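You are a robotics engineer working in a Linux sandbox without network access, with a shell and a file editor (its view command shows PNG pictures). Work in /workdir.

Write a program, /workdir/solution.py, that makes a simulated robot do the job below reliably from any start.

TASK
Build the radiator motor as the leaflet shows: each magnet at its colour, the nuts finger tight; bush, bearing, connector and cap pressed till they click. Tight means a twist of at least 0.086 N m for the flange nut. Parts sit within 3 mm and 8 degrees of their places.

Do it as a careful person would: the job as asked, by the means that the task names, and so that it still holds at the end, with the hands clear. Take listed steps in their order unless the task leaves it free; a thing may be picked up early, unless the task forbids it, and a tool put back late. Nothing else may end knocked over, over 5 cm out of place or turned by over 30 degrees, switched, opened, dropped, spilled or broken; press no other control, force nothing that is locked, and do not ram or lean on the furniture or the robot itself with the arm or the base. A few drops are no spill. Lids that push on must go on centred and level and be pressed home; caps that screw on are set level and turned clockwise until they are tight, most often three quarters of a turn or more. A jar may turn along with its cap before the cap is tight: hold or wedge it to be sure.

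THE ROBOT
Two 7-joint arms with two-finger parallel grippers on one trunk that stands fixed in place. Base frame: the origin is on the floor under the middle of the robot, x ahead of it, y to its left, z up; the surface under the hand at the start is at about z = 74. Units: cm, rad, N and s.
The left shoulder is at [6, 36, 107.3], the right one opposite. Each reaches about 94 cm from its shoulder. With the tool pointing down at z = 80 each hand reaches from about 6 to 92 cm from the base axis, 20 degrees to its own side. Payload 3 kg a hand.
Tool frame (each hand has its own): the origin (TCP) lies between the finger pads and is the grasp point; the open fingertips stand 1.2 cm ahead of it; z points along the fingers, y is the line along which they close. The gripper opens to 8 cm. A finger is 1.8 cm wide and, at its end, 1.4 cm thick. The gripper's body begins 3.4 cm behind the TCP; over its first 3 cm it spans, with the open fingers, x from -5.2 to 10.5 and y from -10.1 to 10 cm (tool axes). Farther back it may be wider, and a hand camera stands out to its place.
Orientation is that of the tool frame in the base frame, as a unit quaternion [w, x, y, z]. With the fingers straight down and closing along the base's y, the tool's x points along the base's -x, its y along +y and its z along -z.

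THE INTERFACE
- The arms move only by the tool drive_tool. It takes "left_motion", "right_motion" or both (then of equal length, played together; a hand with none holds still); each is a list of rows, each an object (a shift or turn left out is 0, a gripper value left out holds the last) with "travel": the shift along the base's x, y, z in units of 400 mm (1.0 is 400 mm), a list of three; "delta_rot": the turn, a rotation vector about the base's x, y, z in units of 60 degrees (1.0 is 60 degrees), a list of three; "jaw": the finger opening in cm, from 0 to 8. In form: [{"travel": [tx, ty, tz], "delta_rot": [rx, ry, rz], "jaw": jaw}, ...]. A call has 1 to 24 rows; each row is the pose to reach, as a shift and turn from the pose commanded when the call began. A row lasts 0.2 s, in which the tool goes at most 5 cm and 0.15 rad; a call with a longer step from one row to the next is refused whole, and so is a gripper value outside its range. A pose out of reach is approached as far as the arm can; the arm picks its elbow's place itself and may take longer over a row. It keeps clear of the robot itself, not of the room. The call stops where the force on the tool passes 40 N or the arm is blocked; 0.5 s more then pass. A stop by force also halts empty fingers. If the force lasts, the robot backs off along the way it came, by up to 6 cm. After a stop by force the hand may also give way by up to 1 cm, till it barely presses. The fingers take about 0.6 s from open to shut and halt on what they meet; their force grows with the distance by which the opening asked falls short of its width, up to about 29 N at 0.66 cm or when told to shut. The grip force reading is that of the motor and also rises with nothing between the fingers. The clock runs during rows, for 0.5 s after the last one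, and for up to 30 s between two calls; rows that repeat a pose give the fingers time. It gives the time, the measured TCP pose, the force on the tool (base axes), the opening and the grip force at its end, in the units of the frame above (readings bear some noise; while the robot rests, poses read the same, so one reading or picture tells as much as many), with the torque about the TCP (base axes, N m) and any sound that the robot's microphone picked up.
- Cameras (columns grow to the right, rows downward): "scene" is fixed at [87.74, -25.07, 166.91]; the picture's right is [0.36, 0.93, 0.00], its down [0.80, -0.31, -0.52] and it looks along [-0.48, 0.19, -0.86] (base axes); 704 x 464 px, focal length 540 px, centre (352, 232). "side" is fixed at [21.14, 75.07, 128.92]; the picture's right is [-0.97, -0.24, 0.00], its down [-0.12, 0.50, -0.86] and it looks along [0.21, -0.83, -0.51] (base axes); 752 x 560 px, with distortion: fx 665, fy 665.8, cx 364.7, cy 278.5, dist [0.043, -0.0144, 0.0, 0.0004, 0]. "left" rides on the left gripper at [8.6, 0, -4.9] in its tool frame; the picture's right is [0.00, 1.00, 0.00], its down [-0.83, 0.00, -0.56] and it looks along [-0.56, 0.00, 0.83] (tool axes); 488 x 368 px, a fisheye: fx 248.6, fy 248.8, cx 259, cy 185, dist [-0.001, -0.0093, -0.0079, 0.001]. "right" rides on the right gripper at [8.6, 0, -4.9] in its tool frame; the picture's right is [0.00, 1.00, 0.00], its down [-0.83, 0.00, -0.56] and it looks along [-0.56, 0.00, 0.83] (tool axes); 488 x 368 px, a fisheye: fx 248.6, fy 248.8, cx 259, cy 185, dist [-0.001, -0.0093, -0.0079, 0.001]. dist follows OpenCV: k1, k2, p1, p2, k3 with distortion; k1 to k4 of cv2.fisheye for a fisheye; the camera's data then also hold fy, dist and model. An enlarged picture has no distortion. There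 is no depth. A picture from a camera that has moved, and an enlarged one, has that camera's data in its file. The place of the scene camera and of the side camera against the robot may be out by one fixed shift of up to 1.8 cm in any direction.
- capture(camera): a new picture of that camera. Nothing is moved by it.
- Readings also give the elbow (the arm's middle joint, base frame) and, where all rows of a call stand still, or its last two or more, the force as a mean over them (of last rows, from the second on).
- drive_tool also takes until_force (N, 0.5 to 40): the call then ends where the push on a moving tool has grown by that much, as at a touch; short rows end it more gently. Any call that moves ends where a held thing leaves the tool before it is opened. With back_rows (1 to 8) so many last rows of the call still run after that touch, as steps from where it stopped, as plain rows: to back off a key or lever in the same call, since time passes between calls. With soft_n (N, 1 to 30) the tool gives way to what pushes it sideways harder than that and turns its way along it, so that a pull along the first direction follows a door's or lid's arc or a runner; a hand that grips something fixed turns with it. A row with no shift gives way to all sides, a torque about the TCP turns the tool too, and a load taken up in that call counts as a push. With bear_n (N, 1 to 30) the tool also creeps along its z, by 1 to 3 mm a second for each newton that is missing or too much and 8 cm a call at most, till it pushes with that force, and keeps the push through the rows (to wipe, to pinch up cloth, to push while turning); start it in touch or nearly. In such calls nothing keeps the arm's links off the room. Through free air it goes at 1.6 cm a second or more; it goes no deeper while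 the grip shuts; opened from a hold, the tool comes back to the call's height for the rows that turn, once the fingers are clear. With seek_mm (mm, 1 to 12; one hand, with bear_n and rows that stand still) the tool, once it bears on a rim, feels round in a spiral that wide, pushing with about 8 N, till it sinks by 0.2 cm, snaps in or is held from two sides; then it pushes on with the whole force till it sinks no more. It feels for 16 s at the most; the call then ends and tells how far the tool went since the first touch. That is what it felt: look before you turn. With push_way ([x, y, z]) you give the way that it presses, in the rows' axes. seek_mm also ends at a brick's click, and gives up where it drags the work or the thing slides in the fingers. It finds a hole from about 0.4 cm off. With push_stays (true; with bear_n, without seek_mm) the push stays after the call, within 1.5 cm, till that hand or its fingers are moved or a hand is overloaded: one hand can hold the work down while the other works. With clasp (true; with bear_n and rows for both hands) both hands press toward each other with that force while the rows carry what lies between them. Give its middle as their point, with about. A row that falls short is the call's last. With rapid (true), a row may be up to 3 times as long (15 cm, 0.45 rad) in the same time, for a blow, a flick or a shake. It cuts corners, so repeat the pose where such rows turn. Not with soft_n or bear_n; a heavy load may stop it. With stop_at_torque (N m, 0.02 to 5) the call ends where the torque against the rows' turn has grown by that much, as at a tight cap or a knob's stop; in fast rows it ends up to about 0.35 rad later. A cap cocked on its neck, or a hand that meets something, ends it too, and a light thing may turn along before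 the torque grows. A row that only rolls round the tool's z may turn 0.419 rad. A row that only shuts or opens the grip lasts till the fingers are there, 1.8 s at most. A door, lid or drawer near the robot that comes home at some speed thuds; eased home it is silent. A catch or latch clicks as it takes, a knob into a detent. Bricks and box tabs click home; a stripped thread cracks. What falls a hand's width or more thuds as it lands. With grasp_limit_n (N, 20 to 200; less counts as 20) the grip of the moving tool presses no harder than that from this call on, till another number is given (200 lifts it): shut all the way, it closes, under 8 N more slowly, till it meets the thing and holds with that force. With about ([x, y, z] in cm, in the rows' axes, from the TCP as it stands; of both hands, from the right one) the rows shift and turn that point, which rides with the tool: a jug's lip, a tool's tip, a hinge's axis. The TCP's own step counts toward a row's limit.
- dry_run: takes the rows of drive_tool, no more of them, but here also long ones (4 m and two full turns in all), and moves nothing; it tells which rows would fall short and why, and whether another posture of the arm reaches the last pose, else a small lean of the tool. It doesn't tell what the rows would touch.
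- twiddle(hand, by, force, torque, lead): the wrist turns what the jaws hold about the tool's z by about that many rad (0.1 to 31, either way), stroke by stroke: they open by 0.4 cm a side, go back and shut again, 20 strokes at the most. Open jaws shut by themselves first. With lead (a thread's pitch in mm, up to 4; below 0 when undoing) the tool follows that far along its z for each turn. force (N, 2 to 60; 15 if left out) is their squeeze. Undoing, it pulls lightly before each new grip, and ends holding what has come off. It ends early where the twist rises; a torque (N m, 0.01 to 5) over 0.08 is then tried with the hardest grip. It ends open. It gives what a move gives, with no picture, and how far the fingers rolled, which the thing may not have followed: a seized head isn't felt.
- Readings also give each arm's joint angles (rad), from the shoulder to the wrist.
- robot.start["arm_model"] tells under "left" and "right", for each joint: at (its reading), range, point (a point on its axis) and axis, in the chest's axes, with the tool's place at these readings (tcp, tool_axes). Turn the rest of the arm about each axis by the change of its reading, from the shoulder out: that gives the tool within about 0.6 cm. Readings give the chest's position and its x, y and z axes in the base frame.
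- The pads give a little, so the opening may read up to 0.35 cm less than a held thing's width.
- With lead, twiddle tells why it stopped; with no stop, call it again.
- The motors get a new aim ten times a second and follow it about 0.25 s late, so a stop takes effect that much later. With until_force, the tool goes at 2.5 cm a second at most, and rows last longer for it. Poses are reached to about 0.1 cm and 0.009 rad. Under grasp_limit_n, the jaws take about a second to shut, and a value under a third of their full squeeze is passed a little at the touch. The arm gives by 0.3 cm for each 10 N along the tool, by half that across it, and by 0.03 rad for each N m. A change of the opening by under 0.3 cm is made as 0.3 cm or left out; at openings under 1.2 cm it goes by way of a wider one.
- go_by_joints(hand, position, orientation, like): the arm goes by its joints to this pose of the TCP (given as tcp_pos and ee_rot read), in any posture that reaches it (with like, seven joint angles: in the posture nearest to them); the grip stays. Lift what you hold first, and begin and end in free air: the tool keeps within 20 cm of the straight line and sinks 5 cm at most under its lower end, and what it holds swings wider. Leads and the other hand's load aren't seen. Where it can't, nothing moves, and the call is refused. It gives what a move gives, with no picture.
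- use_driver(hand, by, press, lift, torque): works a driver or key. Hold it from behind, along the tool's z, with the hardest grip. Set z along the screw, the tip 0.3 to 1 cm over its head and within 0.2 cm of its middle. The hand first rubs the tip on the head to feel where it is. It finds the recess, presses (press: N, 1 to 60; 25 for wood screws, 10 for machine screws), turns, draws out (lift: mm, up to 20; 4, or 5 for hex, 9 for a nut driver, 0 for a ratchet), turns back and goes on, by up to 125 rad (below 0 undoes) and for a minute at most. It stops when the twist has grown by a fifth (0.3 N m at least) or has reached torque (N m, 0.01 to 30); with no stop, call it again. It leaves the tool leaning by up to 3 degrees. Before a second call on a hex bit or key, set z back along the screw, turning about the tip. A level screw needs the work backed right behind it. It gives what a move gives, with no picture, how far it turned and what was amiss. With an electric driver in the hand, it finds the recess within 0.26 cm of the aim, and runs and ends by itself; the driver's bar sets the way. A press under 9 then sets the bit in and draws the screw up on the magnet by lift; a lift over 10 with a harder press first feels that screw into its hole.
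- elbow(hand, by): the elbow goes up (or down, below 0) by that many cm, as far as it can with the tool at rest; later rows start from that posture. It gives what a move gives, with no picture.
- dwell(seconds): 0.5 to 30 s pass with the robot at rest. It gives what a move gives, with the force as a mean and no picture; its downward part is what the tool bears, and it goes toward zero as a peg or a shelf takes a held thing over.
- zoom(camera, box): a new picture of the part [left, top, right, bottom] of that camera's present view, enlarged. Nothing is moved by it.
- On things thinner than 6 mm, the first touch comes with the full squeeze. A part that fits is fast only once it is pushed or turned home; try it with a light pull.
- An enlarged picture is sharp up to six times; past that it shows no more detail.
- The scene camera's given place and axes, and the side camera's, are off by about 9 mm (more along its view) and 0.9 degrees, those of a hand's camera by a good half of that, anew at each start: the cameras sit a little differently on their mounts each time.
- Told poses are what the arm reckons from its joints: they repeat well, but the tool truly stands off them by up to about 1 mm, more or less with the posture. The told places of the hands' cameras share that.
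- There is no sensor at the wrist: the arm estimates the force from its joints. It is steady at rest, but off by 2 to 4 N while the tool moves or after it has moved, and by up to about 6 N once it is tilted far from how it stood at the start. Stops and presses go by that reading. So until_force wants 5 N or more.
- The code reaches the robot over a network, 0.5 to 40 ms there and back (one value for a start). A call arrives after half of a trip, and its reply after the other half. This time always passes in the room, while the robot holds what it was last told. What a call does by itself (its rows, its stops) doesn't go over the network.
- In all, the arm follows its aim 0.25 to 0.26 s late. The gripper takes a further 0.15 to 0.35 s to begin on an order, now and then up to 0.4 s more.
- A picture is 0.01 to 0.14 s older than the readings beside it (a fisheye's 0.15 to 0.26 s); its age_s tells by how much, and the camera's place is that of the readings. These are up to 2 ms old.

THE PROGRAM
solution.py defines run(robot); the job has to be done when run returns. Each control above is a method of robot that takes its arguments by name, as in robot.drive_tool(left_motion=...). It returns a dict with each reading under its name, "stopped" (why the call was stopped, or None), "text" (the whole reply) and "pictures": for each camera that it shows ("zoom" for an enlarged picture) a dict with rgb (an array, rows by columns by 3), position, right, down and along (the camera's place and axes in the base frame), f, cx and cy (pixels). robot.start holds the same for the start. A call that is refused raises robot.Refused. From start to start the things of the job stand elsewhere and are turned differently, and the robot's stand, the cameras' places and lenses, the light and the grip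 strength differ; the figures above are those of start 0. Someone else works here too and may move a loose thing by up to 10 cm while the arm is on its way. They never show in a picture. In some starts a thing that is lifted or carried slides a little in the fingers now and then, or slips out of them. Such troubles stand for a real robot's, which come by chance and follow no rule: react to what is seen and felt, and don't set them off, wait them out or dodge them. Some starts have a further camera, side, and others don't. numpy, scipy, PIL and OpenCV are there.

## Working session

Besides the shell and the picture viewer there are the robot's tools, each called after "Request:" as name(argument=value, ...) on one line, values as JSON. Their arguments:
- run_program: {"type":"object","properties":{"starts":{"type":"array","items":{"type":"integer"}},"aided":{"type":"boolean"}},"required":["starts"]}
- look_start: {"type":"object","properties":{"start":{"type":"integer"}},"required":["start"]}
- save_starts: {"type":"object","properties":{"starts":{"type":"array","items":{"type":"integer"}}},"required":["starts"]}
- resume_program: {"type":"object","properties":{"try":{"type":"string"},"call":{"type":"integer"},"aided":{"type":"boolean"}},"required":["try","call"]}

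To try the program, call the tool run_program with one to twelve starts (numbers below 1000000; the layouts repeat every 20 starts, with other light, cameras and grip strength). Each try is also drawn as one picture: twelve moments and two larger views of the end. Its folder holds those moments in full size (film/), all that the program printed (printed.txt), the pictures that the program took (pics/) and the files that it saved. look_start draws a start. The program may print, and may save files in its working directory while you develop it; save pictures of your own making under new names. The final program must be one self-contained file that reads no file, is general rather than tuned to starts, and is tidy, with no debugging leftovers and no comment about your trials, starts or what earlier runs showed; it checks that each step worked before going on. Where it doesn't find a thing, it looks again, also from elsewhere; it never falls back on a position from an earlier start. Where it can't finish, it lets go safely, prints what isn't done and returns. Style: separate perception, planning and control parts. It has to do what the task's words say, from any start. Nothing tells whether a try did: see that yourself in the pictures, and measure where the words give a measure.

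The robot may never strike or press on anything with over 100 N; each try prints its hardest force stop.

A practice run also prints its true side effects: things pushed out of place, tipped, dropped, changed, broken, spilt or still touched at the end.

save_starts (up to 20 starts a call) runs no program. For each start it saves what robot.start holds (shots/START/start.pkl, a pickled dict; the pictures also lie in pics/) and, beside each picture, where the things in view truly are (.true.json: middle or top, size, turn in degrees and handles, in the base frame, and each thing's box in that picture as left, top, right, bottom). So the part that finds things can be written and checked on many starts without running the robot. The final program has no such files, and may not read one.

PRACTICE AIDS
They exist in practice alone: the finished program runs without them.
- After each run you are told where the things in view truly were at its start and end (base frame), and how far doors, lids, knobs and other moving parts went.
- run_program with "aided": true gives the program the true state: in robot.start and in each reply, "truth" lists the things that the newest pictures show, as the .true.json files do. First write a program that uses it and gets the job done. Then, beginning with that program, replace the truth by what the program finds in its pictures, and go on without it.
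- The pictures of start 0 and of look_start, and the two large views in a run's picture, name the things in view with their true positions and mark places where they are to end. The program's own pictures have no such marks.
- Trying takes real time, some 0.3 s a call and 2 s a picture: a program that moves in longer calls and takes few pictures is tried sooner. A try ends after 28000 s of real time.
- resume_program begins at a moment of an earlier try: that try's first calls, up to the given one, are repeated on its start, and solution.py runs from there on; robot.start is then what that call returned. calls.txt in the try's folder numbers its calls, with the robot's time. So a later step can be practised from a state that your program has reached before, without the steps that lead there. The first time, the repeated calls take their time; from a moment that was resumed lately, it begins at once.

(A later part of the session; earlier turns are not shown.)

```bash
cd /workdir && ls && wc -l src/*.py dbg.py && cat src/a_geometry.py src/b_shapes.py
```

```text
T007.pkl
base.py
cache
cal0.pkl
cal1.pkl
dbg.py
dev.py
e1.py
e2.py
e3.py
m.txt
mk.sh
mont.py
mosaic.py
pics
runs
shots
solution.py
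src
start0
t1.py
t2.py
t3.py
t3.sh
t4.py
t5.py
t6.py
t7.py
truth.py
vv.py
x.py
   272 src/a_geometry.py
   138 src/b_shapes.py
   234 src/c_fit.py
    66 src/d_know.py
   377 src/e_find.py
   354 src/f_plan.py
   149 src/g_arm.py
   554 src/h_job.py
    33 dbg.py
  2177 total
"""Builds the radiator motor of the leaflet with two arms and their hand cameras.

Units are cm, rad, N and s; poses are 4x4 matrices. The file has five parts:
geometry, shapes, perception, planning and control.
"""
import collections
import functools
import itertools
import re

import cv2
import numpy as np
from scipy import ndimage
from scipy.optimize import least_squares
from scipy.spatial.transform import Rotation

# =============================================================================
# Geometry
# =============================================================================

X, Y, Z = np.eye(3)
DEG = np.pi / 180


def vec(*values):
    return np.array(values, float)


def unit(v):
    return np.asarray(v, float) / (np.linalg.norm(v, axis=-1, keepdims=True) + 1e-12)


def turn(rotvec):
    return cv2.Rodrigues(np.asarray(rotvec, float))[0]


def turn_of(R):
    return Rotation.from_matrix(R).as_rotvec()


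def pose(position=(0, 0, 0), R=None):
    T = np.eye(4)
    T[:3, 3] = position
    if R is not None:
        T[:3, :3] = R
    return T


def spin(angle, axis=Z):
    return pose(R=turn(angle * axis))


def inverse(T):
    return pose(-T[:3, :3].T @ T[:3, 3], T[:3, :3].T)


def apply(T, points):
    return np.asarray(points, float) @ T[:3, :3].T + T[:3, 3]


def shifted(T, shift):
    return pose(T[:3, 3] + shift, T[:3, :3])


def nudged(T, x):
    """T shifted by x[:3] and turned about its own origin by x[3:], in the outer axes."""
    return pose(T[:3, 3] + x[:3], turn(x[3:6]) @ T[:3, :3])


def angle_between(a, b):
    return float(np.arccos(np.clip(unit(a) @ unit(b), -1, 1)))


def turn_between(a, b):
    """The shortest rotation that takes direction a to direction b."""
    axis = np.cross(a, b)
    if np.linalg.norm(axis) < 1e-9:
        axis = np.cross(a, X if abs(unit(a)[0]) < 0.9 else Y)
    return turn(unit(axis) * angle_between(a, b))


def heading(v):
    return float(np.arctan2(v[1], v[0]))


def bearing(angle):
    return vec(np.cos(angle), np.sin(angle), 0)


def wrap(angle, period=2 * np.pi):
    return (angle + period / 2) % period - period / 2


def flat_distance(a, b):
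    return float(np.hypot(a[0] - b[0], a[1] - b[1]))


def depth_below(R, points):
    """How far points reach below their origin when turned by R."""
    return -(points @ R[2]).min()


def ranked(options):
    """The options that have a merit, best first, from tuples that begin with it."""
    return sorted((option for option in options if option[0] is not None), key=lambda option: -option[0])


class Solid:
    """A convex body between planes, optionally cut down to an annulus about a vertical axis."""

    def __init__(self, normals, offsets, centre=None, radii=None):
        self.normals, self.offsets = np.array(normals, float), np.array(offsets, float)
        self.centre, self.radii = centre, radii
        self.curves, self.walls, self.drawn = [], [], True

    def hides(self, points, eye, slack=0.012):
        """Which of the points have this body between them and the eye."""
        rays = eye - points
        room = self.offsets - slack - points @ self.normals.T
        rate = rays @ self.normals.T
        rate = np.where(np.abs(rate) < 1e-9, 1e-9, rate)
        cross = room / rate
        enter = np.maximum(np.where(rate < 0, cross, 0).max(1), 0)
        leave = np.minimum(np.where(rate > 0, cross, 1).min(1), 1)
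        hit = enter < leave
        if self.radii is None or not hit.any():
            return hit
        start, step = points[:, :2] - self.centre, rays[:, :2]
        nearest = -(start * step).sum(1) / ((step * step).sum(1) + 1e-12)

        def radius(t):
            return np.linalg.norm(start + step * t[:, None], axis=1)

        least = radius(np.minimum(np.maximum(nearest, enter), leave))
        most = np.maximum(radius(enter), radius(leave))
        return hit & (least < self.radii[1] - slack) & (most > self.radii[0] + slack)

    def distance(self, points):
        """How far each point is outside at least; negative inside."""
        gap = (points @ self.normals.T - self.offsets).max(1)
        if self.radii is None:
            return gap
        r = np.linalg.norm(points[:, :2] - self.centre, axis=1)
        return np.maximum(gap, np.maximum(r - self.radii[1], self.radii[0] - r))


def segment(a, b):
    a, b = np.array(a, float), np.array(b, float)
    return np.linalg.norm(b - a), lambda s: a + s[:, None] * (b - a)


def arc(radius, z, centre=(0, 0), span=(0, 2 * np.pi)):
    def curve(s):
        a = span[0] + s * (span[1] - span[0])
        return np.stack([centre[0] + radius * np.cos(a), centre[1] + radius * np.sin(a), 0 * a + z], 1)

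    return radius * (span[1] - span[0]), curve


def ring(inner, outer, low, high, centre=(0, 0), span=None):
    """A tube along z (a rod if inner is 0), or the sector of it within span."""
    normals, offsets = [Z, -Z], [high, -low]
    centre = np.array(centre, float)
    if span:
        normals += [bearing(span[0] - np.pi / 2), bearing(span[1] + np.pi / 2)]
        offsets += [n[:2] @ centre for n in normals[2:]]
    solid = Solid(normals, offsets, centre, (inner if inner else -9.0, outer))
    reach = span or (0, 2 * np.pi)
    solid.curves = [arc(r, z, centre, reach) for r in (inner, outer) if r for z in (low, high)]
    solid.walls = [(outer, low, high, reach)]
    for a in span or ():
        corners = [vec(*centre, z) + r * bearing(a)
                   for r, z in ((inner, low), (outer, low), (outer, high), (inner, high))]
        solid.curves += [segment(corners[i - 1], corners[i]) for i in range(4)]
    return solid


def prism(outline, low, high):
    """An upright body over a convex outline given counter-clockwise."""
    corners = [vec(x, y, 0) for x, y in outline]
    sides = list(zip(corners, corners[1:] + corners[:1]))
    normals = [unit(np.cross(b - a, Z)) for a, b in sides]
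    solid = Solid(normals + [Z, -Z], [n @ a for n, (a, _) in zip(normals, sides)] + [high, -low])
    for a, b in sides:
        solid.curves += [segment(a + low * Z, b + low * Z), segment(a + high * Z, b + high * Z),
                         segment(a + low * Z, a + high * Z)]
    return solid


def block(xs, ys, zs, angle=0.0):
    outline = [(xs[0], ys[0], 0), (xs[1], ys[0], 0), (xs[1], ys[1], 0), (xs[0], ys[1], 0)]
    return prism(apply(spin(angle), outline)[:, :2], *zs)


def plain(solid):
    """The same body, as one whose edges are not looked for in pictures."""
    solid.walls, solid.drawn = [], False
    return solid


class Body:
    """A union of solids."""

    def __init__(self, solids):
        self.solids = solids

    def hides(self, points, eye):
        return np.any([solid.hides(points, eye) for solid in self.solids], axis=0)

    def distance(self, points):
        return np.min([solid.distance(points) for solid in self.solids], axis=0)


class Shape(Body):
    """Solids and painted lines, with the edges sampled for fitting to pictures."""

    def __init__(self, solids, lines=(), spacing=0.1):
        super().__init__(solids)
        self.spacing = spacing
        points, tangents, drawn = [], [], []
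        for owner, curves in [(s, s.curves) for s in solids] + [(None, lines)]:
            for length, curve in curves:
                count = max(1, int(length / spacing + 0.37))
                s = (np.arange(count) + 0.5) / count
                p = curve(s)
                free = np.ones(count, bool)
                for other in solids:
                    if owner is not None and other is not owner:
                        free &= other.distance(p) > 0.004
                points.append(p[free])
                tangents.append(unit(curve(s + 1e-3) - curve(s - 1e-3))[free])
                drawn += [owner is None or owner.drawn] * free.sum()
        self.points = np.concatenate(points)
        self.lines = self.points[drawn], np.concatenate(tangents)[drawn]
        self.middle = (self.points.min(0) + self.points.max(0)) / 2
        self.radius = float(np.linalg.norm(self.points - self.middle, axis=1).max())

    def edges(self, eye):
        """All edge points and their directions, with the outlines of round walls seen from the eye."""
        points, tangents = [self.lines[0]], [self.lines[1]]
        for solid in self.solids:
            for radius, low, high, span in solid.walls:
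                away = eye[:2] - solid.centre
                count = int((high - low) / self.spacing + 0.37)
                if np.linalg.norm(away) <= radius or not count:
                    continue
                for side in (-1, 1):
                    a = heading(away) + side * np.arccos(radius / np.linalg.norm(away))
                    if (a - span[0]) % (2 * np.pi) <= span[1] - span[0]:
                        z = low + (high - low) * (np.arange(count) + 0.5) / count
                        points.append(vec(*solid.centre, 0) + radius * bearing(a) + z[:, None] * Z)
                        tangents.append(np.tile(Z, (count, 1)))
        return np.concatenate(points), np.concatenate(tangents)


class Group:
    """Shapes at fixed poses that are fitted or avoided as one."""

    def __init__(self, members):
        self.members = list(members)
        self.points = np.concatenate([apply(T, shape.points) for shape, T in self.members])
        self.middle = (self.points.min(0) + self.points.max(0)) / 2
        self.radius = float(np.linalg.norm(self.points - self.middle, axis=1).max())

    def hides(self, points, eye):
        return np.any([shape.hides(apply(inverse(T), points), apply(inverse(T), eye))
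                       for shape, T in self.members], axis=0)

    def edges(self, eye):
        edges = [(shape.edges(apply(inverse(T), eye)), T) for shape, T in self.members]
        return (np.concatenate([apply(T, points) for (points, _), T in edges]),
                np.concatenate([tangents @ T[:3, :3].T for (_, tangents), T in edges]))


# =============================================================================
# Shapes: the parts, with z up and the origin under their middle as they are built in
# =============================================================================

STUD_ANGLES = [a * DEG for a in (140, -50, -140, 50)]
STUD_RADIUS = 5.97
STUDS = [STUD_RADIUS * bearing(a) for a in STUD_ANGLES]
QUARTERS = [k * np.pi / 2 for k in range(4)]
FLOOR, LEDGE, RIM, STUD_TOP = 0.36, 1.13, 4.39, 7.14
MAGNET_CENTRE, BRUSH_CENTRE, SOCKET = 4.45, 2.55, -6.255
TIP = 1.23


def bevelled(inner, outer, height, inner_bevel, outer_bevel):
    bevel = max(inner_bevel, outer_bevel)
    return [ring(inner, outer, 0, height - bevel),
            ring(inner and inner + inner_bevel, outer - outer_bevel, height - bevel, height)]


def outline(half_x, half_y, z, centre=0.0):
    corners = [(centre + i * half_x, j * half_y, z) for i, j in ((-1, -1), (1, -1), (1, 1), (-1, 1))]
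    return [segment(corners[k - 1], corners[k]) for k in range(4)]


def housing_shape():
    solids = [ring(4.83, 5.09, 0.28, RIM), ring(1.11, 1.375, FLOOR, 0.8), ring(4.17, 4.84, FLOOR, LEDGE),
              plain(ring(0, 4.85, 0, FLOOR))]
    for a, stud in zip(STUD_ANGLES, STUDS):
        solids += [ring(0, 0.294, RIM, STUD_TOP - 0.04, stud[:2]),
                   ring(0, 0.79, RIM - 0.33, RIM - 0.01, stud[:2], (a - np.pi / 2, a + np.pi / 2)),
                   plain(block((5, STUD_RADIUS + 0.01), (-0.79, 0.79), (RIM - 0.33, RIM - 0.01), a))]
    for a in QUARTERS:
        solids.append(plain(block((4.2, 4.8), (-0.45, 0.45), (LEDGE, 3.9), a + np.pi / 4)))
    for side in (1, -1):
        solids += [ring(0, 0.88, 0.2, 0.27, (0, side * 6.2)), ring(0, 0.27, 0.27, 0.85, (0, side * 6.2)),
                   plain(block((5, 6.2), (-0.88, 0.88), (0, 0.27), side * np.pi / 2))]
    marks = [segment(4.83 * bearing(a + d) + (RIM + 0.01) * Z, 5.09 * bearing(a + d) + (RIM + 0.01) * Z)
             for a in QUARTERS for d in (-0.246, 0.246)]
    return Shape(solids, marks, 0.14)


def plate_shape():
    solids = [ring(4.7, 5.04, 0, 1.59), ring(1.78, 4.71, 0, 0.29), block((-7.24, -5.27), (-1.29, 1.29), (0, 1.19))]
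    for a, stud in zip(STUD_ANGLES, STUDS):
        solids += [ring(0.335, 0.735, 0, 1.59, stud[:2]), plain(block((4.9, 5.4), (-0.35, 0.35), (0, 1.59), a))]
    for a in QUARTERS:
        solids += [block((1.84, 3.82), (0.59, 0.72), (0.29, 0.8), a),
                   block((1.84, 3.82), (-0.72, -0.59), (0.29, 0.8), a),
                   block((3.7, 3.82), (-0.59, 0.59), (0.29, 0.8), a)]
    return Shape(solids, outline(0.835, 1.14, 1.19, SOCKET), 0.14)


def shield_shape():
    solids = [ring(0.875, 5.05, 0.17, 0.25), ring(0.875, 1.61, 0.25, 1.57), plain(ring(0.9, 5.0, 0, 0.2))]
    for a, stud in zip(STUD_ANGLES, STUDS):
        solids += [ring(0.335, 0.82, 0.17, 0.25, stud[:2]), plain(block((4.9, 5.5), (-0.55, 0.55), (0, 0.25), a))]
    return Shape(solids, spacing=0.14)


def armature_shape():
    return Shape([ring(0, 3.97, 1.45, 3.43), plain(ring(0, 2.0, 3.43, 3.95)), plain(ring(0, 0.5, 0, 1.45)),
                  ring(0, 1.365, 4.0, 5.38), ring(0, 1.3, 5.38, 5.43),
                  ring(0, 0.497, 5.43, 6.91), ring(0, 0.42, 6.91, 7.0)], spacing=0.1)


def connector_shape():
    return Shape([block((-0.69, 0.69), (-0.985, 0.985), (0, 2.6))],
                 outline(0.69, 0.985, 2.0) + outline(0.495, 0.75, 2.6), 0.07)


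def nut_shape():
    corners = [(0.7 * bearing(k * np.pi / 3))[:2] for k in range(6)]
    return Shape([prism(corners, 0.11, 0.89), ring(0, 0.78, 0, 0.11)], [arc(0.33, 0.89), arc(0.33, 0)], 0.05)


SHAPES = {
    "housing": housing_shape(),
    "plate": plate_shape(),
    "shield": shield_shape(),
    "armature": armature_shape(),
    "nut": nut_shape(),
    "magnet": Shape([ring(4.2, 4.71, 0, 2.88, (-MAGNET_CENTRE, 0), (-0.62, 0.62))]),
    "brush": Shape([block((-1.01, 1.01), (-0.44, 0.44), (0, 1.04)), ring(0, 0.195, 1.04, 1.1)], spacing=0.05),
    "connector": connector_shape(),
    "bush": Shape(bevelled(0.51, 0.995, 1.0, 0.13, 0.07), spacing=0.06),
    "spacer": Shape(bevelled(0.52, 0.85, 0.6, 0.06, 0.04), spacing=0.05),
    "bearing": Shape(bevelled(0.51, 1.295, 0.8, 0.05, 0.06), [arc(0.72, 0.8), arc(1.06, 0.8)], 0.08),
    "cap": Shape(bevelled(0, 2.0, 1.0, 0, 0.11), [arc(1.62, 0)], 0.08),
    "stand": Shape([ring(0.65, 2.4, 0, 1.1)]),
}


def fingers(opening):
    """The two fingers in the tool frame."""
    return finger_shape(round(opening, 1))


@functools.lru_cache(None)
def finger_shape(opening):
    steps = (((0, 1.4), (-0.55, TIP)), ((0.3, 2.0), (-1.3, -0.55)), ((0.7, 2.65), (-3.4, -1.3)))
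    return Shape([block((-0.9, 0.9), sorted(side * (opening / 2 + y) for y in ys), zs)
                  for side in (1, -1) for ys, zs in steps], spacing=0.3)


HAND = Shape([block((-1.95, 1.95), (-10.3, 10.3), (-6, -3.4)), block((-2.6, 2.6), (-10.5, 10.5), (-13, -6.01)),
              block((-5.4, -2.61), (-1.9, 1.9), (-8.1, -4.3)), block((2.61, 7.5), (-0.7, 0.7), (-10, -6.6)),
              block((7.7, 10.6), (-1.5, 1.5), (-8, -5.6)), block((9.2, 10.0), (-1.5, 1.5), (-5.59, -4.8)),
              ring(0, 5, -24, -13.01)], spacing=0.8)
PALM = Shape(HAND.solids[:1], spacing=0.8)
# The left (1) and right (-1) wrist, from their centres: x towards the tool's axis, z against the tool's z.
WRIST = {sign: Shape([block((-6, 13.5), (-6, 6), (-5.5, 8.5)),
                      block((-6, 5.5), sorted((sign * -6.01, sign * -13)), (-5.5, 8.5))], spacing=1.2)
         for sign in (1, -1)}

# The work place, in the housing's frame; the leaflet and its stand, from the middle of its foot.
MAT_X, MAT_Y, MAT_HEIGHT = (-17.0, 12.0), (-35.5, 35.5), 0.9
LABEL_X, LABEL_HALF = (-16.1, -14.55), 6.5
TABLE_HEIGHT, TABLE_FRONT, TABLE_RIGHT = 74.0, -23.5, -60.0
MAT = Shape([block(MAT_X, MAT_Y, (-MAT_HEIGHT - 1, 0))], spacing=0.4)
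TABLE = Shape([block((TABLE_FRONT, 50), (TABLE_RIGHT, 80), (-9, -MAT_HEIGHT))], spacing=3)
CLOTH = Shape([block((1, 34), (46, 76), (-1, 9))], spacing=1.5)
WALL = Shape([block((-60, 50), (-75, -62), (-1, 60))], spacing=10)
LEAFLET_WIDTH, LEAFLET_LENGTH, LEAFLET_SLOPE = 42.0, 29.7, 60 * DEG


def leaflet_shape():
    top = LEAFLET_LENGTH * bearing(LEAFLET_SLOPE)[[0, 2, 1]]
    solid = Solid([turn(-LEAFLET_SLOPE * Y) @ Z, X, Y, -Y, Z, -Z],
                  [0, 18, LEAFLET_WIDTH / 2, LEAFLET_WIDTH / 2, top[2], 0.5])
    side = LEAFLET_WIDTH / 2 * Y
    solid.curves = [segment(-side, side), segment(side, side + top), segment(-side, top - side),
                    segment(top - side, top + side)]
    return Shape([solid], spacing=0.5)


LEAFLET = leaflet_shape()
```

```bash
cd /workdir && cat src/f_plan.py
```

```text
# =============================================================================
# Planning: tool attitudes, reach, clearance and paths
# =============================================================================

DOWN = np.diag([-1.0, 1.0, -1.0])
SHOULDERS = {sign: vec(6, 36 * sign, 107.3) for sign in (1, -1)}
NEAREST, FARTHEST = 22.5, 70.5  # of the wrist from the shoulder, with the elbow off its end stops
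CRUISE = 12  # the TCP's least height over the mat while it crosses the bench
WIDE_OPEN = 8.0


def attitude(yaw, lean=0.0, roll=0.0):
    """The tool pointing down, turned by yaw; a positive lean lifts the camera's side."""
    return turn(yaw * Z) @ turn(lean * Y) @ turn(roll * X) @ DOWN


def easy_yaw(position, sign):
    """The yaw at which the last joint of the left (sign 1) or right (-1) arm is at mid range."""
    return heading(position - SHOULDERS[sign]) - sign * 45 * DEG


def wrist_angles(T, sign):
    """Yaw, lean and roll of a tool pose, with the yaw unwound as the last joint has it."""
    R, middle = T[:3, :3] @ DOWN, easy_yaw(T[:3, 3], sign)
    return vec(middle + wrap(heading(R[:, 0]) - middle), np.arctan2(-R[2, 0], np.hypot(*R[:2, 0])),
               np.arctan2(R[2, 1], R[2, 2]))


def strain(tool, sign):
    """How far towards its end stop the last joint is turned, from 0 to about 1."""
    return abs(wrist_angles(tool, sign)[0] - easy_yaw(tool[:3, 3], sign)) / (160 * DEG)


def wrist(tool, sign):
    """The wrist's pose when the elbow is up."""
    up, behind = -tool[:3, 2], apply(tool, -20.7 * Z)
    left = unit(np.cross(up, behind - SHOULDERS[sign]))
    ahead = np.cross(left, up)
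    return pose(behind - 8.8 * ahead, np.stack([ahead, left, up], 1))


def in_reach(tool, sign):
    span = np.linalg.norm(wrist(tool, sign)[:3, 3] - SHOULDERS[sign])
    return NEAREST <= span <= FARTHEST and strain(tool, sign) < 0.93 and tool[2, 2] < -0.3


def unfolded(tool, sign):
    """The tool pose, pushed out level as far as it is too near the shoulder."""
    span = wrist(tool, sign)[:3, 3] - SHOULDERS[sign]
    missing = np.sqrt(max((NEAREST - 0.5) ** 2 - span[2] ** 2, 0)) - np.hypot(*span[:2])
    return shifted(tool, max(missing, 0) * bearing(heading(span)))


def straight_line(start, target, sign, step, turn_step=0.13, ease=False):
    a, b = wrist_angles(start, sign), wrist_angles(target, sign)
    shift = (target - start)[:3, 3]
    count = int(np.ceil(max(np.linalg.norm(shift) / step, np.linalg.norm(b - a) / turn_step, 1)))
    shares = list(np.arange(1, count + 1) / count)
    if ease and np.linalg.norm(shift) / count > 1:
        shares = [0.4 / count] + shares[:-1] + [1 - 0.35 / count, 1]
    return [pose(start[:3, 3] + s * shift, attitude(*(a + s * (b - a)))) for s in shares]


def path(waypoints, sign, step=4.3):
    """The poses, one to a row, that lead through the waypoints in straight legs bent round the shoulder."""
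    poses = [waypoints[0]]
    for start, target in zip(waypoints, waypoints[1:]):
        if not np.allclose(start, target, atol=1e-3):
            for T in straight_line(start, target, sign, step, ease=True):
                poses += straight_line(poses[-1], unfolded(T, sign), sign, 4.8, 0.14)
    return poses[1:]


class Space:
    """Obstacles, and the room that they leave to one arm's hand."""

    def __init__(self, bodies, sign):
        self.bodies = [(shape, inverse(T), apply(T, shape.points), apply(T, shape.middle)) for shape, T in bodies]
        self.sign = sign

    def gap(self, shape, T, limit):
        """The distance between the obstacles and a shape at T, if less than limit."""
        points, centre = apply(T, shape.points), apply(T, shape.middle)
        for other, back, corners, middle in self.bodies:
            if np.linalg.norm(middle - centre) > other.radius + shape.radius + limit:
                continue
            near = points[np.linalg.norm(points - middle, axis=1) < other.radius + limit]
            if len(near):
                limit = min(limit, other.distance(apply(back, near)).min())
            near = corners[np.linalg.norm(corners - centre, axis=1) < shape.radius + limit]
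            if len(near):
                limit = min(limit, shape.distance(apply(inverse(T), near)).min())
        return limit

    def room(self, tool, opening, limit=0.6):
        """The least of the gaps at the fingers and, less a margin, at the hand's body and the wrist."""
        limit = self.gap(WRIST[self.sign], wrist(tool, self.sign), limit + 1) - 1
        limit = self.gap(HAND, tool, limit + 0.4) - 0.4
        return self.gap(fingers(opening), tool, limit)

    def hides(self, points, eye):
        return np.any([shape.hides(apply(back, points), apply(back, eye)) for shape, back, _, _ in self.bodies], axis=0)


def route(start, target, opening, space, floor):
    """Waypoints up, across at least at height floor, and down to the target, clear of the obstacles."""
    for height, pull in ((0, 0), (0, 8), (6, 8), (12, 12), (20, 14)):
        z = max(floor + height, min(start[2, 3], target[2, 3]))
        over = [unfolded(shifted(T, max(z - T[2, 3], 0) * Z), space.sign) for T in (start, target)]
        if pull:
            over[1:1] = [shifted(T, -pull * X * (T[0, 3] > 45)) for T in over]
        poses = path(over, space.sign, 3)
        ends = [space.room(T, opening) for T in (over[0], over[-1])]
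        if all(space.room(T, opening) >= max(min(0.5, *ends) - 0.05, 0.02) for T in poses):
            return over + [target]
    return None


def viewpoint(point, distance, yaw, lean, dip=0.0):
    """The tool pose whose camera sees the point from that distance, dip above the picture's middle."""
    R = attitude(yaw, lean)
    sight = R @ turn(-(CAMERA_LEAN - dip) * Y) @ Z
    return pose(point - distance * sight - R @ MOUNT[:3, 3], R)


def lookouts(point, distance, yaw, space, floor):
    """Tool poses from which the camera looks down on a point; those nearest to the wish, with a free view, first."""
    options = [(-abs(turned) / 60 - abs(lean - 28) / 20 - extra / 5, viewpoint(point, distance + extra, yaw + turned * DEG, lean * DEG, 3 * DEG))
               for turned in range(-150, 181, 30) for lean in (28, 16, 4, -8, 42) for extra in (0, 4, 10)]
    marks, hidden = point + vec((0, 0, 1), (1.5, 0, 1), (-1.5, 0, 1), (0, 1.5, 1), (0, -1.5, 1)), []
    for _, tool in ranked(options):
        if tool[2, 3] >= floor and in_reach(tool, space.sign) and space.room(tool, WIDE_OPEN) >= 0.6:
            if not space.hides(marks, apply(tool, MOUNT[:3, 3])).any():
                yield tool
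            elif len(hidden) < 25:
                hidden.append(tool)
            else:
                break
    yield from hidden


# =============================================================================
# Planning: seats and grips
# =============================================================================

class Grip:
    """A way to hold a part: the tool's pose in the part's frame and the width between the pads."""

    def __init__(self, tool, width):
        self.tool, self.width = tool, width
        self.opened = max(width + 0.8, 1.4)


def grips_from_above(height, width, angles, centre=(0, 0)):
    """Grips along the part's axis with the fingertips at that height above its base."""
    return [Grip(pose((*centre, height + TIP), attitude(a)), width) for a in angles]


ROUND = np.arange(24) * 15 * DEG
HALVES = vec(0, np.pi)
GRIPS = {
    "bush": grips_from_above(0.57, 2.0, ROUND),
    "magnet": grips_from_above(2.25, 0.6, HALVES + np.pi / 2, (-0.04, 0)),
    "armature": grips_from_above(4.25, 2.8, ROUND),
    "plate": [grip for a in (0, np.pi / 2, -np.pi / 2)
              for grip in grips_from_above(0.95, 0.43, HALVES + a + np.pi / 2, 4.83 * bearing(a)[:2])],
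    "brush": grips_from_above(0.6, 0.88, HALVES),
    "spacer": grips_from_above(0.17, 1.7, ROUND),
    "bearing": grips_from_above(0.2, 2.6, ROUND),
    "shield": grips_from_above(0.5, 3.22, ROUND),
    "nut": grips_from_above(0.27, 1.21, np.arange(6) * 60 * DEG),
    "cap": grips_from_above(0.2, 4.0, ROUND),
    "connector": grips_from_above(1.5, 1.97, HALVES),
}
SYMMETRY = {"plate": [0], "shield": [0], "magnet": [0], "brush": HALVES, "connector": HALVES}
REVERSIBLE = ("bush", "spacer", "bearing", "magnet")

# Heights over its seat at which a part first meets the motor, from which it is safely in, and at which it is let go.
Way = collections.namedtuple("Way", "entry engaged release", defaults=[0.0])
WAYS = {
    "bush": Way(0.5, 0.36), "magnet": Way(3.25, 1.6, 1.15), "armature": Way(2.7, 1.1), "plate": Way(2.75, 0.4),
    "brush": Way(1.05, 0.25), "spacer": Way(1.57, 0.5), "bearing": Way(0.97, 0.6), "shield": Way(1.3, 0.3),
    "nut": Way(0.91, 0.74), "cap": Way(0.8, 0.66), "connector": Way(0.9, 0.68),
}
SNAP_FITS = ("bush", "bearing", "cap", "connector")


def leaflet_steps(red_marks):
    """The leaflet's steps in their order: a part's name and the seats, in the housing's frame, that it fills."""
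    pockets = {a: spin(a) @ pose((MAGNET_CENTRE, 0, LEDGE)) for a in QUARTERS}
    return [("bush", [pose(FLOOR * Z)]),
            ("red magnet", [seat for a, seat in pockets.items() if a in red_marks]),
            ("blue magnet", [seat for a, seat in pockets.items() if a not in red_marks]),
            ("armature", [pose(FLOOR * Z)]),
            ("plate", [pose(RIM * Z)]),
            ("brush", [spin(a) @ pose((BRUSH_CENTRE, 0, 4.68)) for a in QUARTERS]),
            ("spacer", [pose(5.8 * Z)]),
            ("bearing", [pose(6.42 * Z)]),
            ("shield", [pose(5.98 * Z)]),
            ("nut", [pose(stud + 6.25 * Z) for stud in STUDS]),
            ("cap", [pose(6.8 * Z)]),
            ("connector", [pose((SOCKET, 0, 4.7))])]


def pinches(thing):
    """Other ways to hold a part, in its frame: the closing axis, the width and the points that the pads may touch."""
    low, high = thing.shape.points.min(0), thing.shape.points.max(0)
    steps = np.linspace(0.1, 0.9, 7)
    if thing.kind in ("brush", "connector"):
        for k, axis in enumerate((X, Y, Z)):
            shares = np.array([np.insert(pair, k, 0.5) for pair in itertools.product(steps, steps)])
            yield axis, (high - low)[k], low + shares * (high - low)
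    elif thing.kind in ("bush", "spacer", "bearing", "nut", "cap"):
        across, grips = np.cross(Z, thing.pose[2, :3]), GRIPS[thing.kind]
        line = np.linspace(0.05, 0.95, 9)[:, None] * high[2] * Z
        if thing.tilt > 60 * DEG and np.linalg.norm(across) > 0.5:
            yield unit(across), 2 * high[0], line
        else:
            yield from ((grip.tool[:3, 1], grip.width, line) for grip in grips[:len(grips) // 2])
    else:
        for grip in GRIPS[thing.kind][::2]:
            tips = apply(grip.tool, TIP * Z)
            yield grip.tool[:3, 1], grip.width, tips + np.linspace(-0.1, min(high[2] - tips[2], 1.1), 9)[:, None] * Z
    if thing.kind == "magnet":
        yield Y, 5.48, vec(-0.62, 0, 0) + np.linspace(0.6, 2.28, 13)[:, None] * Z
        yield Z, 2.88, np.array([(x, y, 1.44) for x in (-0.2, 0, 0.2) for y in steps - 0.5])


class Planner:
    """Chooses grips and places for one arm, with the bench as it stands but for one thing."""

    def __init__(self, bench, thing, sign):
        self.bench, self.thing, self.sign = bench, thing, sign
        self.space, self.ground = Space(bench.bodies(thing), sign), Space(bench.ground(), sign)

    def merit(self, tool, opening):
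        """How good a pose is for the hand to come down to and work at; None if it cannot."""
        approach = [tool @ pose(-back * Z) for back in (0, 1.2, 3.5)]
        if not all(in_reach(T, self.sign) for T in approach[::2]) or self.ground.room(tool, opening, 0.1) < 0.07:
            return None
        room = 0.6
        for T in approach:
            room = self.space.room(T, opening, room)
            if room < 0.03:
                return None
        return room - 0.3 * strain(tool, self.sign) ** 2

    def seatings(self, seats, grip):
        """(merit, pose in the housing's frame, seat's index) for the ways in which the part may take a seat."""
        kind = self.thing.kind
        lift = pose(WAYS[kind].release * Z)
        poses = [(seat @ spin(a), k) for k, seat in enumerate(seats) for a in SYMMETRY.get(kind, ROUND)]
        return ranked((self.merit(self.bench.housing @ T @ lift @ grip.tool, grip.width + 0.5), T, k) for T, k in poses)

    def direct_grips(self, seats):
        """(merit, grip) for the grips that both take the part as it lies and bring it to a seat."""
        options, seatings = [], None
        for grip in GRIPS[self.thing.kind]:
            tool = self.thing.pose @ grip.tool
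            merit = self.merit(tool, grip.opened)
            if merit is not None:
                if seatings is None or self.thing.kind in ("plate", "shield", "magnet"):
                    seatings = self.seatings(seats, grip)
                if seatings:
                    options.append((merit + 0.5 * seatings[0][0] - abs(tool[2, 1]), grip))
        return ranked(options)

    def tipping_grips(self):
        """(merit, grip, lean and TCP height at letting go) for standing the part up, or at least moving it."""
        thing = self.thing
        floor = apply(thing.pose, thing.shape.points)[:, 2].min()
        floor = min(self.bench.level(thing.middle), floor + 0.1)
        options = [(2.0, grip, 0.0, grip.tool[2, 3] + 0.05) for grip in GRIPS[thing.kind]]
        for (axis, width, touch), side in itertools.product(pinches(thing), (1, -1)):
            closing, touch = side * thing.pose[:3, :3] @ axis, apply(thing.pose, touch)
            if abs(closing[2]) > 0.37:
                continue
            level = attitude(heading(closing) - np.pi / 2)
            leans = release_leans(width)
            for lean in np.arange(-32, 49, 8) * DEG:
                R = turn(lean * closing) @ turn_between(level[:, 1], closing) @ level
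                for tool, cover in pad_places(R, touch, floor + least_height(R, width)):
                    merit, *release = self.release(inverse(tool) @ thing.pose, leans)
                    if merit is not None and in_reach(tool, self.sign):
                        options.append((merit + 3 * min(cover, 0.6) - 0.3 * lean ** 2,
                                        Grip(inverse(thing.pose) @ tool, width), *release))
        itself, checked = Space([(thing.shape, pose())], self.sign), []
        for merit, grip, *release in ranked(options):
            room = self.merit(thing.pose @ grip.tool, grip.opened)
            if room is not None and itself.gap(fingers(grip.opened), grip.tool, 0.1) > 0.03:
                checked.append((merit + room, grip, *release))
                if len(checked) == 40:
                    break
        return ranked(checked)

    def release(self, inside, leans):
        """(merit, lean, TCP height) for letting go of the part so that it comes to rest as upright as can be."""
        options = []
        for lean, R, lowest in leans:
            tilt = np.arccos(np.clip(R[2] @ inside[:3, 2], -1, 1))
            if self.thing.kind in REVERSIBLE:
                tilt = min(tilt, np.pi - tilt)
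            quarters = round(tilt / (np.pi / 2))
            left = abs(tilt - quarters * np.pi / 2) / (13 * DEG if self.thing.kind == "magnet" else 24 * DEG)
            if left < 1:
                resting = depth_below(R @ inside[:3, :3], self.thing.shape.points) - R[2] @ inside[:3, 3] + 0.05
                drop = max(lowest - resting, 0)
                options.append((-10 * quarters - left ** 2 - (drop / 0.5) ** 2 - 0.3 * lean ** 2, lean, resting + drop))
        return (ranked(options) or [(None,)])[0]

    def free_spots(self):
        """Places on the mat on this arm's side, roomiest first."""
        housing = self.bench.housing
        post = Shape([ring(0, 0.3, 0.1, 4)], spacing=0.5)
        spots = [apply(housing, (x, self.sign * y, 0)) for x in np.arange(-12, 5, 2.0) for y in np.arange(4, 32, 2.0)]
        wanted = max(6.5, self.thing.shape.radius + 2)
        return ranked((self.space.gap(post, pose(spot), wanted) - 0.03 * flat_distance(spot, self.thing.middle), spot)
                      for spot in spots if flat_distance(spot, SHOULDERS[self.sign]) > 33)

    def set_downs(self, grip, lean, height):
        """Tool poses at which to let go of the part on the mat, good ones first."""
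        middle = apply(inverse(grip.tool), self.thing.shape.middle)
        for _, spot in self.free_spots()[:40:3]:
            options = []
            for yaw in ROUND[::2]:
                R = attitude(yaw, lean)
                tool = pose(spot - (R @ middle) * (1, 1, 0) + height * Z, R)
                merit = self.merit(tool, grip.opened + 0.6)
                if merit is not None and self.space.gap(self.thing.shape, tool @ inverse(grip.tool), 1) >= 1:
                    options.append((merit, tool))
            yield from (tool for _, tool in ranked(options)[:4])


def least_height(R, width):
    """How high over the ground the TCP has to stay, in attitude R with the fingers open round that width."""
    return max(depth_below(R, fingers(width + 0.8).points) + 0.13, depth_below(R, HAND.points) + 0.55)


def release_leans(width):
    return [(lean, attitude(0, lean), least_height(attitude(0, lean), width)) for lean in np.arange(-40, 61, 4) * DEG]


def pad_places(R, touch, lowest):
    """Tool poses of attitude R, not under height lowest, with the share of the touch points that the pads cover."""
    for offset, rise in itertools.product((-0.6, -0.3, 0, 0.3, 0.6), (0, 0.3)):
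        tcp = touch.mean(0) + offset * R[:, 0] - 0.3 * R[:, 2]
        tool = pose(tcp + R[:, 2] * (max(lowest - tcp[2], 0) + rise) / R[2, 2], R)
        on_pad = apply(inverse(tool), touch)
        inset = np.min([0.9 - np.abs(on_pad[:, 0]), TIP - on_pad[:, 2], on_pad[:, 2] + 0.55], axis=0)
        cover = np.clip(inset / 0.3, 0, 1).mean()
        if cover > 0.12 and inset.max() > 0.22:
            yield tool, cover
```

```bash
cd /workdir && cat src/g_arm.py src/d_know.py dbg.py
```

```text
# =============================================================================
# Control: one arm
# =============================================================================

STIFFNESS = 32  # N per cm, along the tool


class Trouble(Exception):
    """A step did not work out."""


class Link:
    """The robot's controls, keeping the newest readings."""

    def __init__(self, robot):
        self.robot, self.readings = robot, robot.start
        self.snaps = 0

    def call(self, control, **arguments):
        try:
            reply = getattr(self.robot, control)(**arguments)
        except self.robot.Refused as refusal:
            raise Trouble(f"{control} was refused: {refusal}") from refusal
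        if "left_tcp_pos" in reply:
            self.readings = reply
        self.snaps += bool(re.search("heard:.*(snap|click)", reply["text"]))
        return reply


class Arm:
    """Moves one hand and takes pictures with its camera."""

    def __init__(self, link, side):
        self.link, self.side = link, side
        self.sign = 1 if side == "left" else -1
        self.lens = link.readings["pictures"].get(side) or link.call("capture", camera=side)["pictures"][side]
        self.mount = MOUNT
        self.offset = np.zeros(3)  # from the told TCP to the one that the camera's told place implies
        self.bias = np.zeros(3)  # from this arm's reckoning to the frame shared by both arms

    def read(self, name):
        return self.link.readings[f"{self.side}_{name}"]

    @property
    def tool(self):
        w, x, y, z = self.read("ee_rot")
        return pose(self.read("tcp_pos") + self.offset + self.bias, Rotation.from_quat([x, y, z, w]).as_matrix())

    @property
    def opening(self):
        return self.read("opening")

    @property
    def force(self):
        return np.array(self.read("force"))

    def rows(self, poses, start, jaw=None):
        rows, before = [], np.zeros(3)
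        for T in poses:
            twist = turn_of(T[:3, :3] @ start[:3, :3].T)
            before = min((twist, twist - 2 * np.pi * unit(twist)), key=lambda t: np.linalg.norm(t - before))
            rows.append({"travel": ((T - start)[:3, 3] / 40).tolist(), "delta_rot": (before / (60 * DEG)).tolist()})
        return {f"{self.side}_motion": rows if jaw is None else [dict(row, jaw=float(jaw)) for row in rows]}

    def follow(self, poses, jaw=None, **options):
        """Drives through the poses, one to a row; returns why it was stopped, if it was."""
        start = self.tool
        for first in range(0, len(poses), 24):
            chunk = poses[first:first + 24]
            stopped = self.link.call("drive_tool", **self.rows(chunk, start, jaw), **options)["stopped"]
            if stopped:
                return stopped
            start = chunk[-1]
        return None

    def move(self, *targets, jaw=None):
        """Goes through free air along straight legs and comes to rest at the last target."""
        target = unfolded(targets[-1], self.sign)
        stopped = self.follow(path((self.tool,) + targets, self.sign) + [target], jaw)
        if stopped:
            raise Trouble(f"the {self.side} arm was stopped: {stopped}")
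        if self.error(target)[0] > 0.25:
            self.follow(straight_line(self.tool, target, self.sign, 1.0), until_force=10)
        distance, angle = self.error(target)
        if distance > 1.0 or angle > 0.1:
            raise Trouble(f"the {self.side} arm fell short by {distance:.1f} cm and {angle:.2f} rad")

    def raise_elbow(self):
        """Brings the elbow back over the line from the shoulder to the wrist, if it has drifted aside."""
        shoulder = SHOULDERS[self.sign]
        aside = (self.read("elbow") - shoulder) @ unit(np.cross(Z, wrist(self.tool, self.sign)[:3, 3] - shoulder))
        if abs(aside) > 8:
            self.link.call("elbow", hand=self.side, by=20)
            note("elbow", self.side, round(aside, 1), self.read("elbow"), self.read("joint angles"))

    def error(self, target):
        return (np.linalg.norm((target - self.tool)[:3, 3]),
                np.linalg.norm(turn_of(target[:3, :3] @ self.tool[:3, :3].T)))

    def settle(self, target, tolerance=0.035, tries=4):
        """Works off what is left between the tool and a target close by."""
        for k in range(tries):
            shift = (target - self.tool)[:3, 3]
            twist = turn_of(target[:3, :3] @ self.tool[:3, :3].T)
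            if np.hypot(*shift[:2]) < tolerance and abs(shift[2]) < 2 * tolerance and np.linalg.norm(twist) < 0.007:
                break
            self.follow([nudged(self.tool, np.r_[shift, twist] * (0.8 if k else 1.0))])

    def creep(self, shift, speed=1.5, force=8):
        """Moves slowly by shift until something resists; returns whether the whole way was made."""
        start, length = self.tool, np.linalg.norm(shift)
        count = int(np.ceil(length / (0.2 * speed))) or 1
        stopped = self.follow([shifted(start, shift * (k + 1) / count) for k in range(count)], until_force=force)
        return not stopped and (self.tool - start)[:3, 3] @ unit(shift) > length - 0.2

    def press(self, force, **options):
        """Pushes along the fingers with that force for a moment."""
        self.follow([self.tool] * 8, bear_n=force, **options)

    def relieve(self):
        """Takes back the push that is still stored in the arm's give."""
        if self.force[2] > 5:
            self.follow([shifted(self.tool, (self.force[2] - 3) / STIFFNESS * Z)])

    def grip(self, opening):
        self.follow([self.tool] * 2, jaw=opening)

    def reaches(self, *targets):
        """Whether the arm could go through these poses from where it stands."""
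        poses = []
        for start, target in zip((self.tool,) + targets, targets):
            poses += straight_line(start, target, self.sign, 60, 1.5)
        return "fall short" not in self.link.call("dry_run", **self.rows(poses[:24], self.tool))["text"]

    def look(self, point, half):
        """An enlarged picture that reaches half (cm) to all sides of a point."""
        local = apply(inverse(self.tool @ self.mount), point)
        angle = angle_between(local, Z)
        middle = vec(self.lens["cx"], self.lens["cy"]) + self.lens["f"] * angle * unit(local[:2])
        height, width = self.lens["rgb"].shape[:2]
        reach = np.clip(self.lens["f"] * np.arctan(half / np.linalg.norm(local)), 30, height / 2)
        middle = np.clip(middle, 12, (width - 12, height - 12))
        box = np.clip(np.r_[middle - reach, middle + reach], 0, (width, height, width, height))
        picture = self.link.call("zoom", camera=self.side, box=box.tolist())["pictures"]["zoom"]
        view = View(picture, self.mount, self.opening, self.bias)
        self.offset += 0.6 * (view.tool - self.tool)[:3, 3]
        return view


# =============================================================================
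# Perception: what is known about the bench
# =============================================================================

class Thing:
    """A part as it was last seen, with the pictures that showed it."""

    def __init__(self, name, T, score=0.0, views=()):
        self.name, self.pose, self.score, self.views = name, T, score, list(views)
        self.kind = name.split()[-1]
        self.shape = SHAPES[self.kind]

    @property
    def middle(self):
        return apply(self.pose, self.shape.middle)

    @property
    def tilt(self):
        return angle_between(self.pose[:3, 2], Z)


class Bench:
    """The housing, the parts built into it (in its frame), the leaflet and the things that lie about."""

    def __init__(self, housing, leaflet):
        self.housing, self.leaflet = housing, leaflet
        self.built = [Thing("housing", pose())]
        self.loose = []

    def motor(self):
        return Group((thing.shape, thing.pose) for thing in self.built)

    def local(self, points):
        return apply(inverse(self.housing), points)

    def mat_depth(self, points):
        """How far points lie inside the mat's outline; negative outside."""
        x, y, _ = np.moveaxis(self.local(points), -1, 0)
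        return np.min([x - MAT_X[0], MAT_X[1] - x, y - MAT_Y[0], MAT_Y[1] - y], axis=0)

    def level(self, points):
        """The height of the mat or the table under points."""
        return self.housing[2, 3] - MAT_HEIGHT * (self.mat_depth(points) < 0)

    def on_motor(self, thing):
        points = self.local(apply(thing.pose, thing.shape.points))
        return flat_distance(thing.middle, self.housing[:3, 3]) < 7.5 and points[:, 2].min() > 0.2

    def ground(self):
        return [(TABLE, self.housing), (MAT, self.housing)]

    def fixtures(self):
        """What stays where it is, as (shape, pose) pairs."""
        return ([(thing.shape, self.housing @ thing.pose) for thing in self.built]
                + [(LEAFLET, self.leaflet), (CLOTH, self.housing), (WALL, self.housing)])

    def bodies(self, without=None):
        """Everything that stands on the table or beside it, as (shape, pose) pairs."""
        return self.fixtures() + [(thing.shape, thing.pose) for thing in self.loose if thing is not without]

    def near(self, point, reach, without=None):
        """The bodies that may come within reach of a point."""
        return [(shape, T) for shape, T in self.bodies(without)
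                if flat_distance(apply(T, shape.middle), point) < reach + min(shape.radius, 9)]


# ---- development hooks ----
import pickle as _pk, time as _tm
np.set_printoptions(suppress=True, linewidth=220, precision=2)
_VIEWS = []
_look, _call = Arm.look, Link.call
def _look2(self, point, half):
    v = _look(self, point, half)
    import sys
    v.number = len(_VIEWS)
    _VIEWS.append(dict(v._picture, rgb=cv2.imencode('.png',v._picture['rgb'])[1], truth=Link.last.get('truth'), hand=self.side, tag=sys._getframe(1).f_code.co_name, opening=self.opening, mount=self.mount, bias=self.bias.copy(), point=np.array(point), call=Link.count))
    with open('views.pks', 'ab') as f: _pk.dump(_VIEWS[-1], f)
    return v
Link.count = 0
def _call2(self, control, **a):
    r = _call(self, control, **a); Link.count += 1; Link.last = r
    with open('replies.txt', 'a') as f:
        f.write(f"#{Link.count} {control} { {k: (v if 'motion' not in k else (len(v), np.round(np.array(v[-1]['travel'])*40,2).tolist(), v[-1].get('jaw'))) for k, v in a.items()} }\n{r['text']}\n")
    return r
_vinit = View.__init__
def _vinit2(self, picture, *a, **k): _vinit(self, picture, *a, **k); self._picture = picture
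View.__init__ = _vinit2
Arm.look, Link.call = _look2, _call2
def show(T): return np.r_[T[:3,3],turn_of(T[:3,:3])/DEG].round(2)
def note(*a): print(f'[{Link.count} v{len(_VIEWS)-1}]', *a)
def extra(r): return [l for l in r['text'].split('\n') if not l.startswith(('left_','right_','chest','t:')) and 'joints allow' not in l]
def note_rivals(r): pass
_run = run
def run(robot):
    t0 = _tm.process_time()
    try: _run(robot)
    finally: note('cpu', round(_tm.process_time() - t0), 't', Link.last.get('t'))
```

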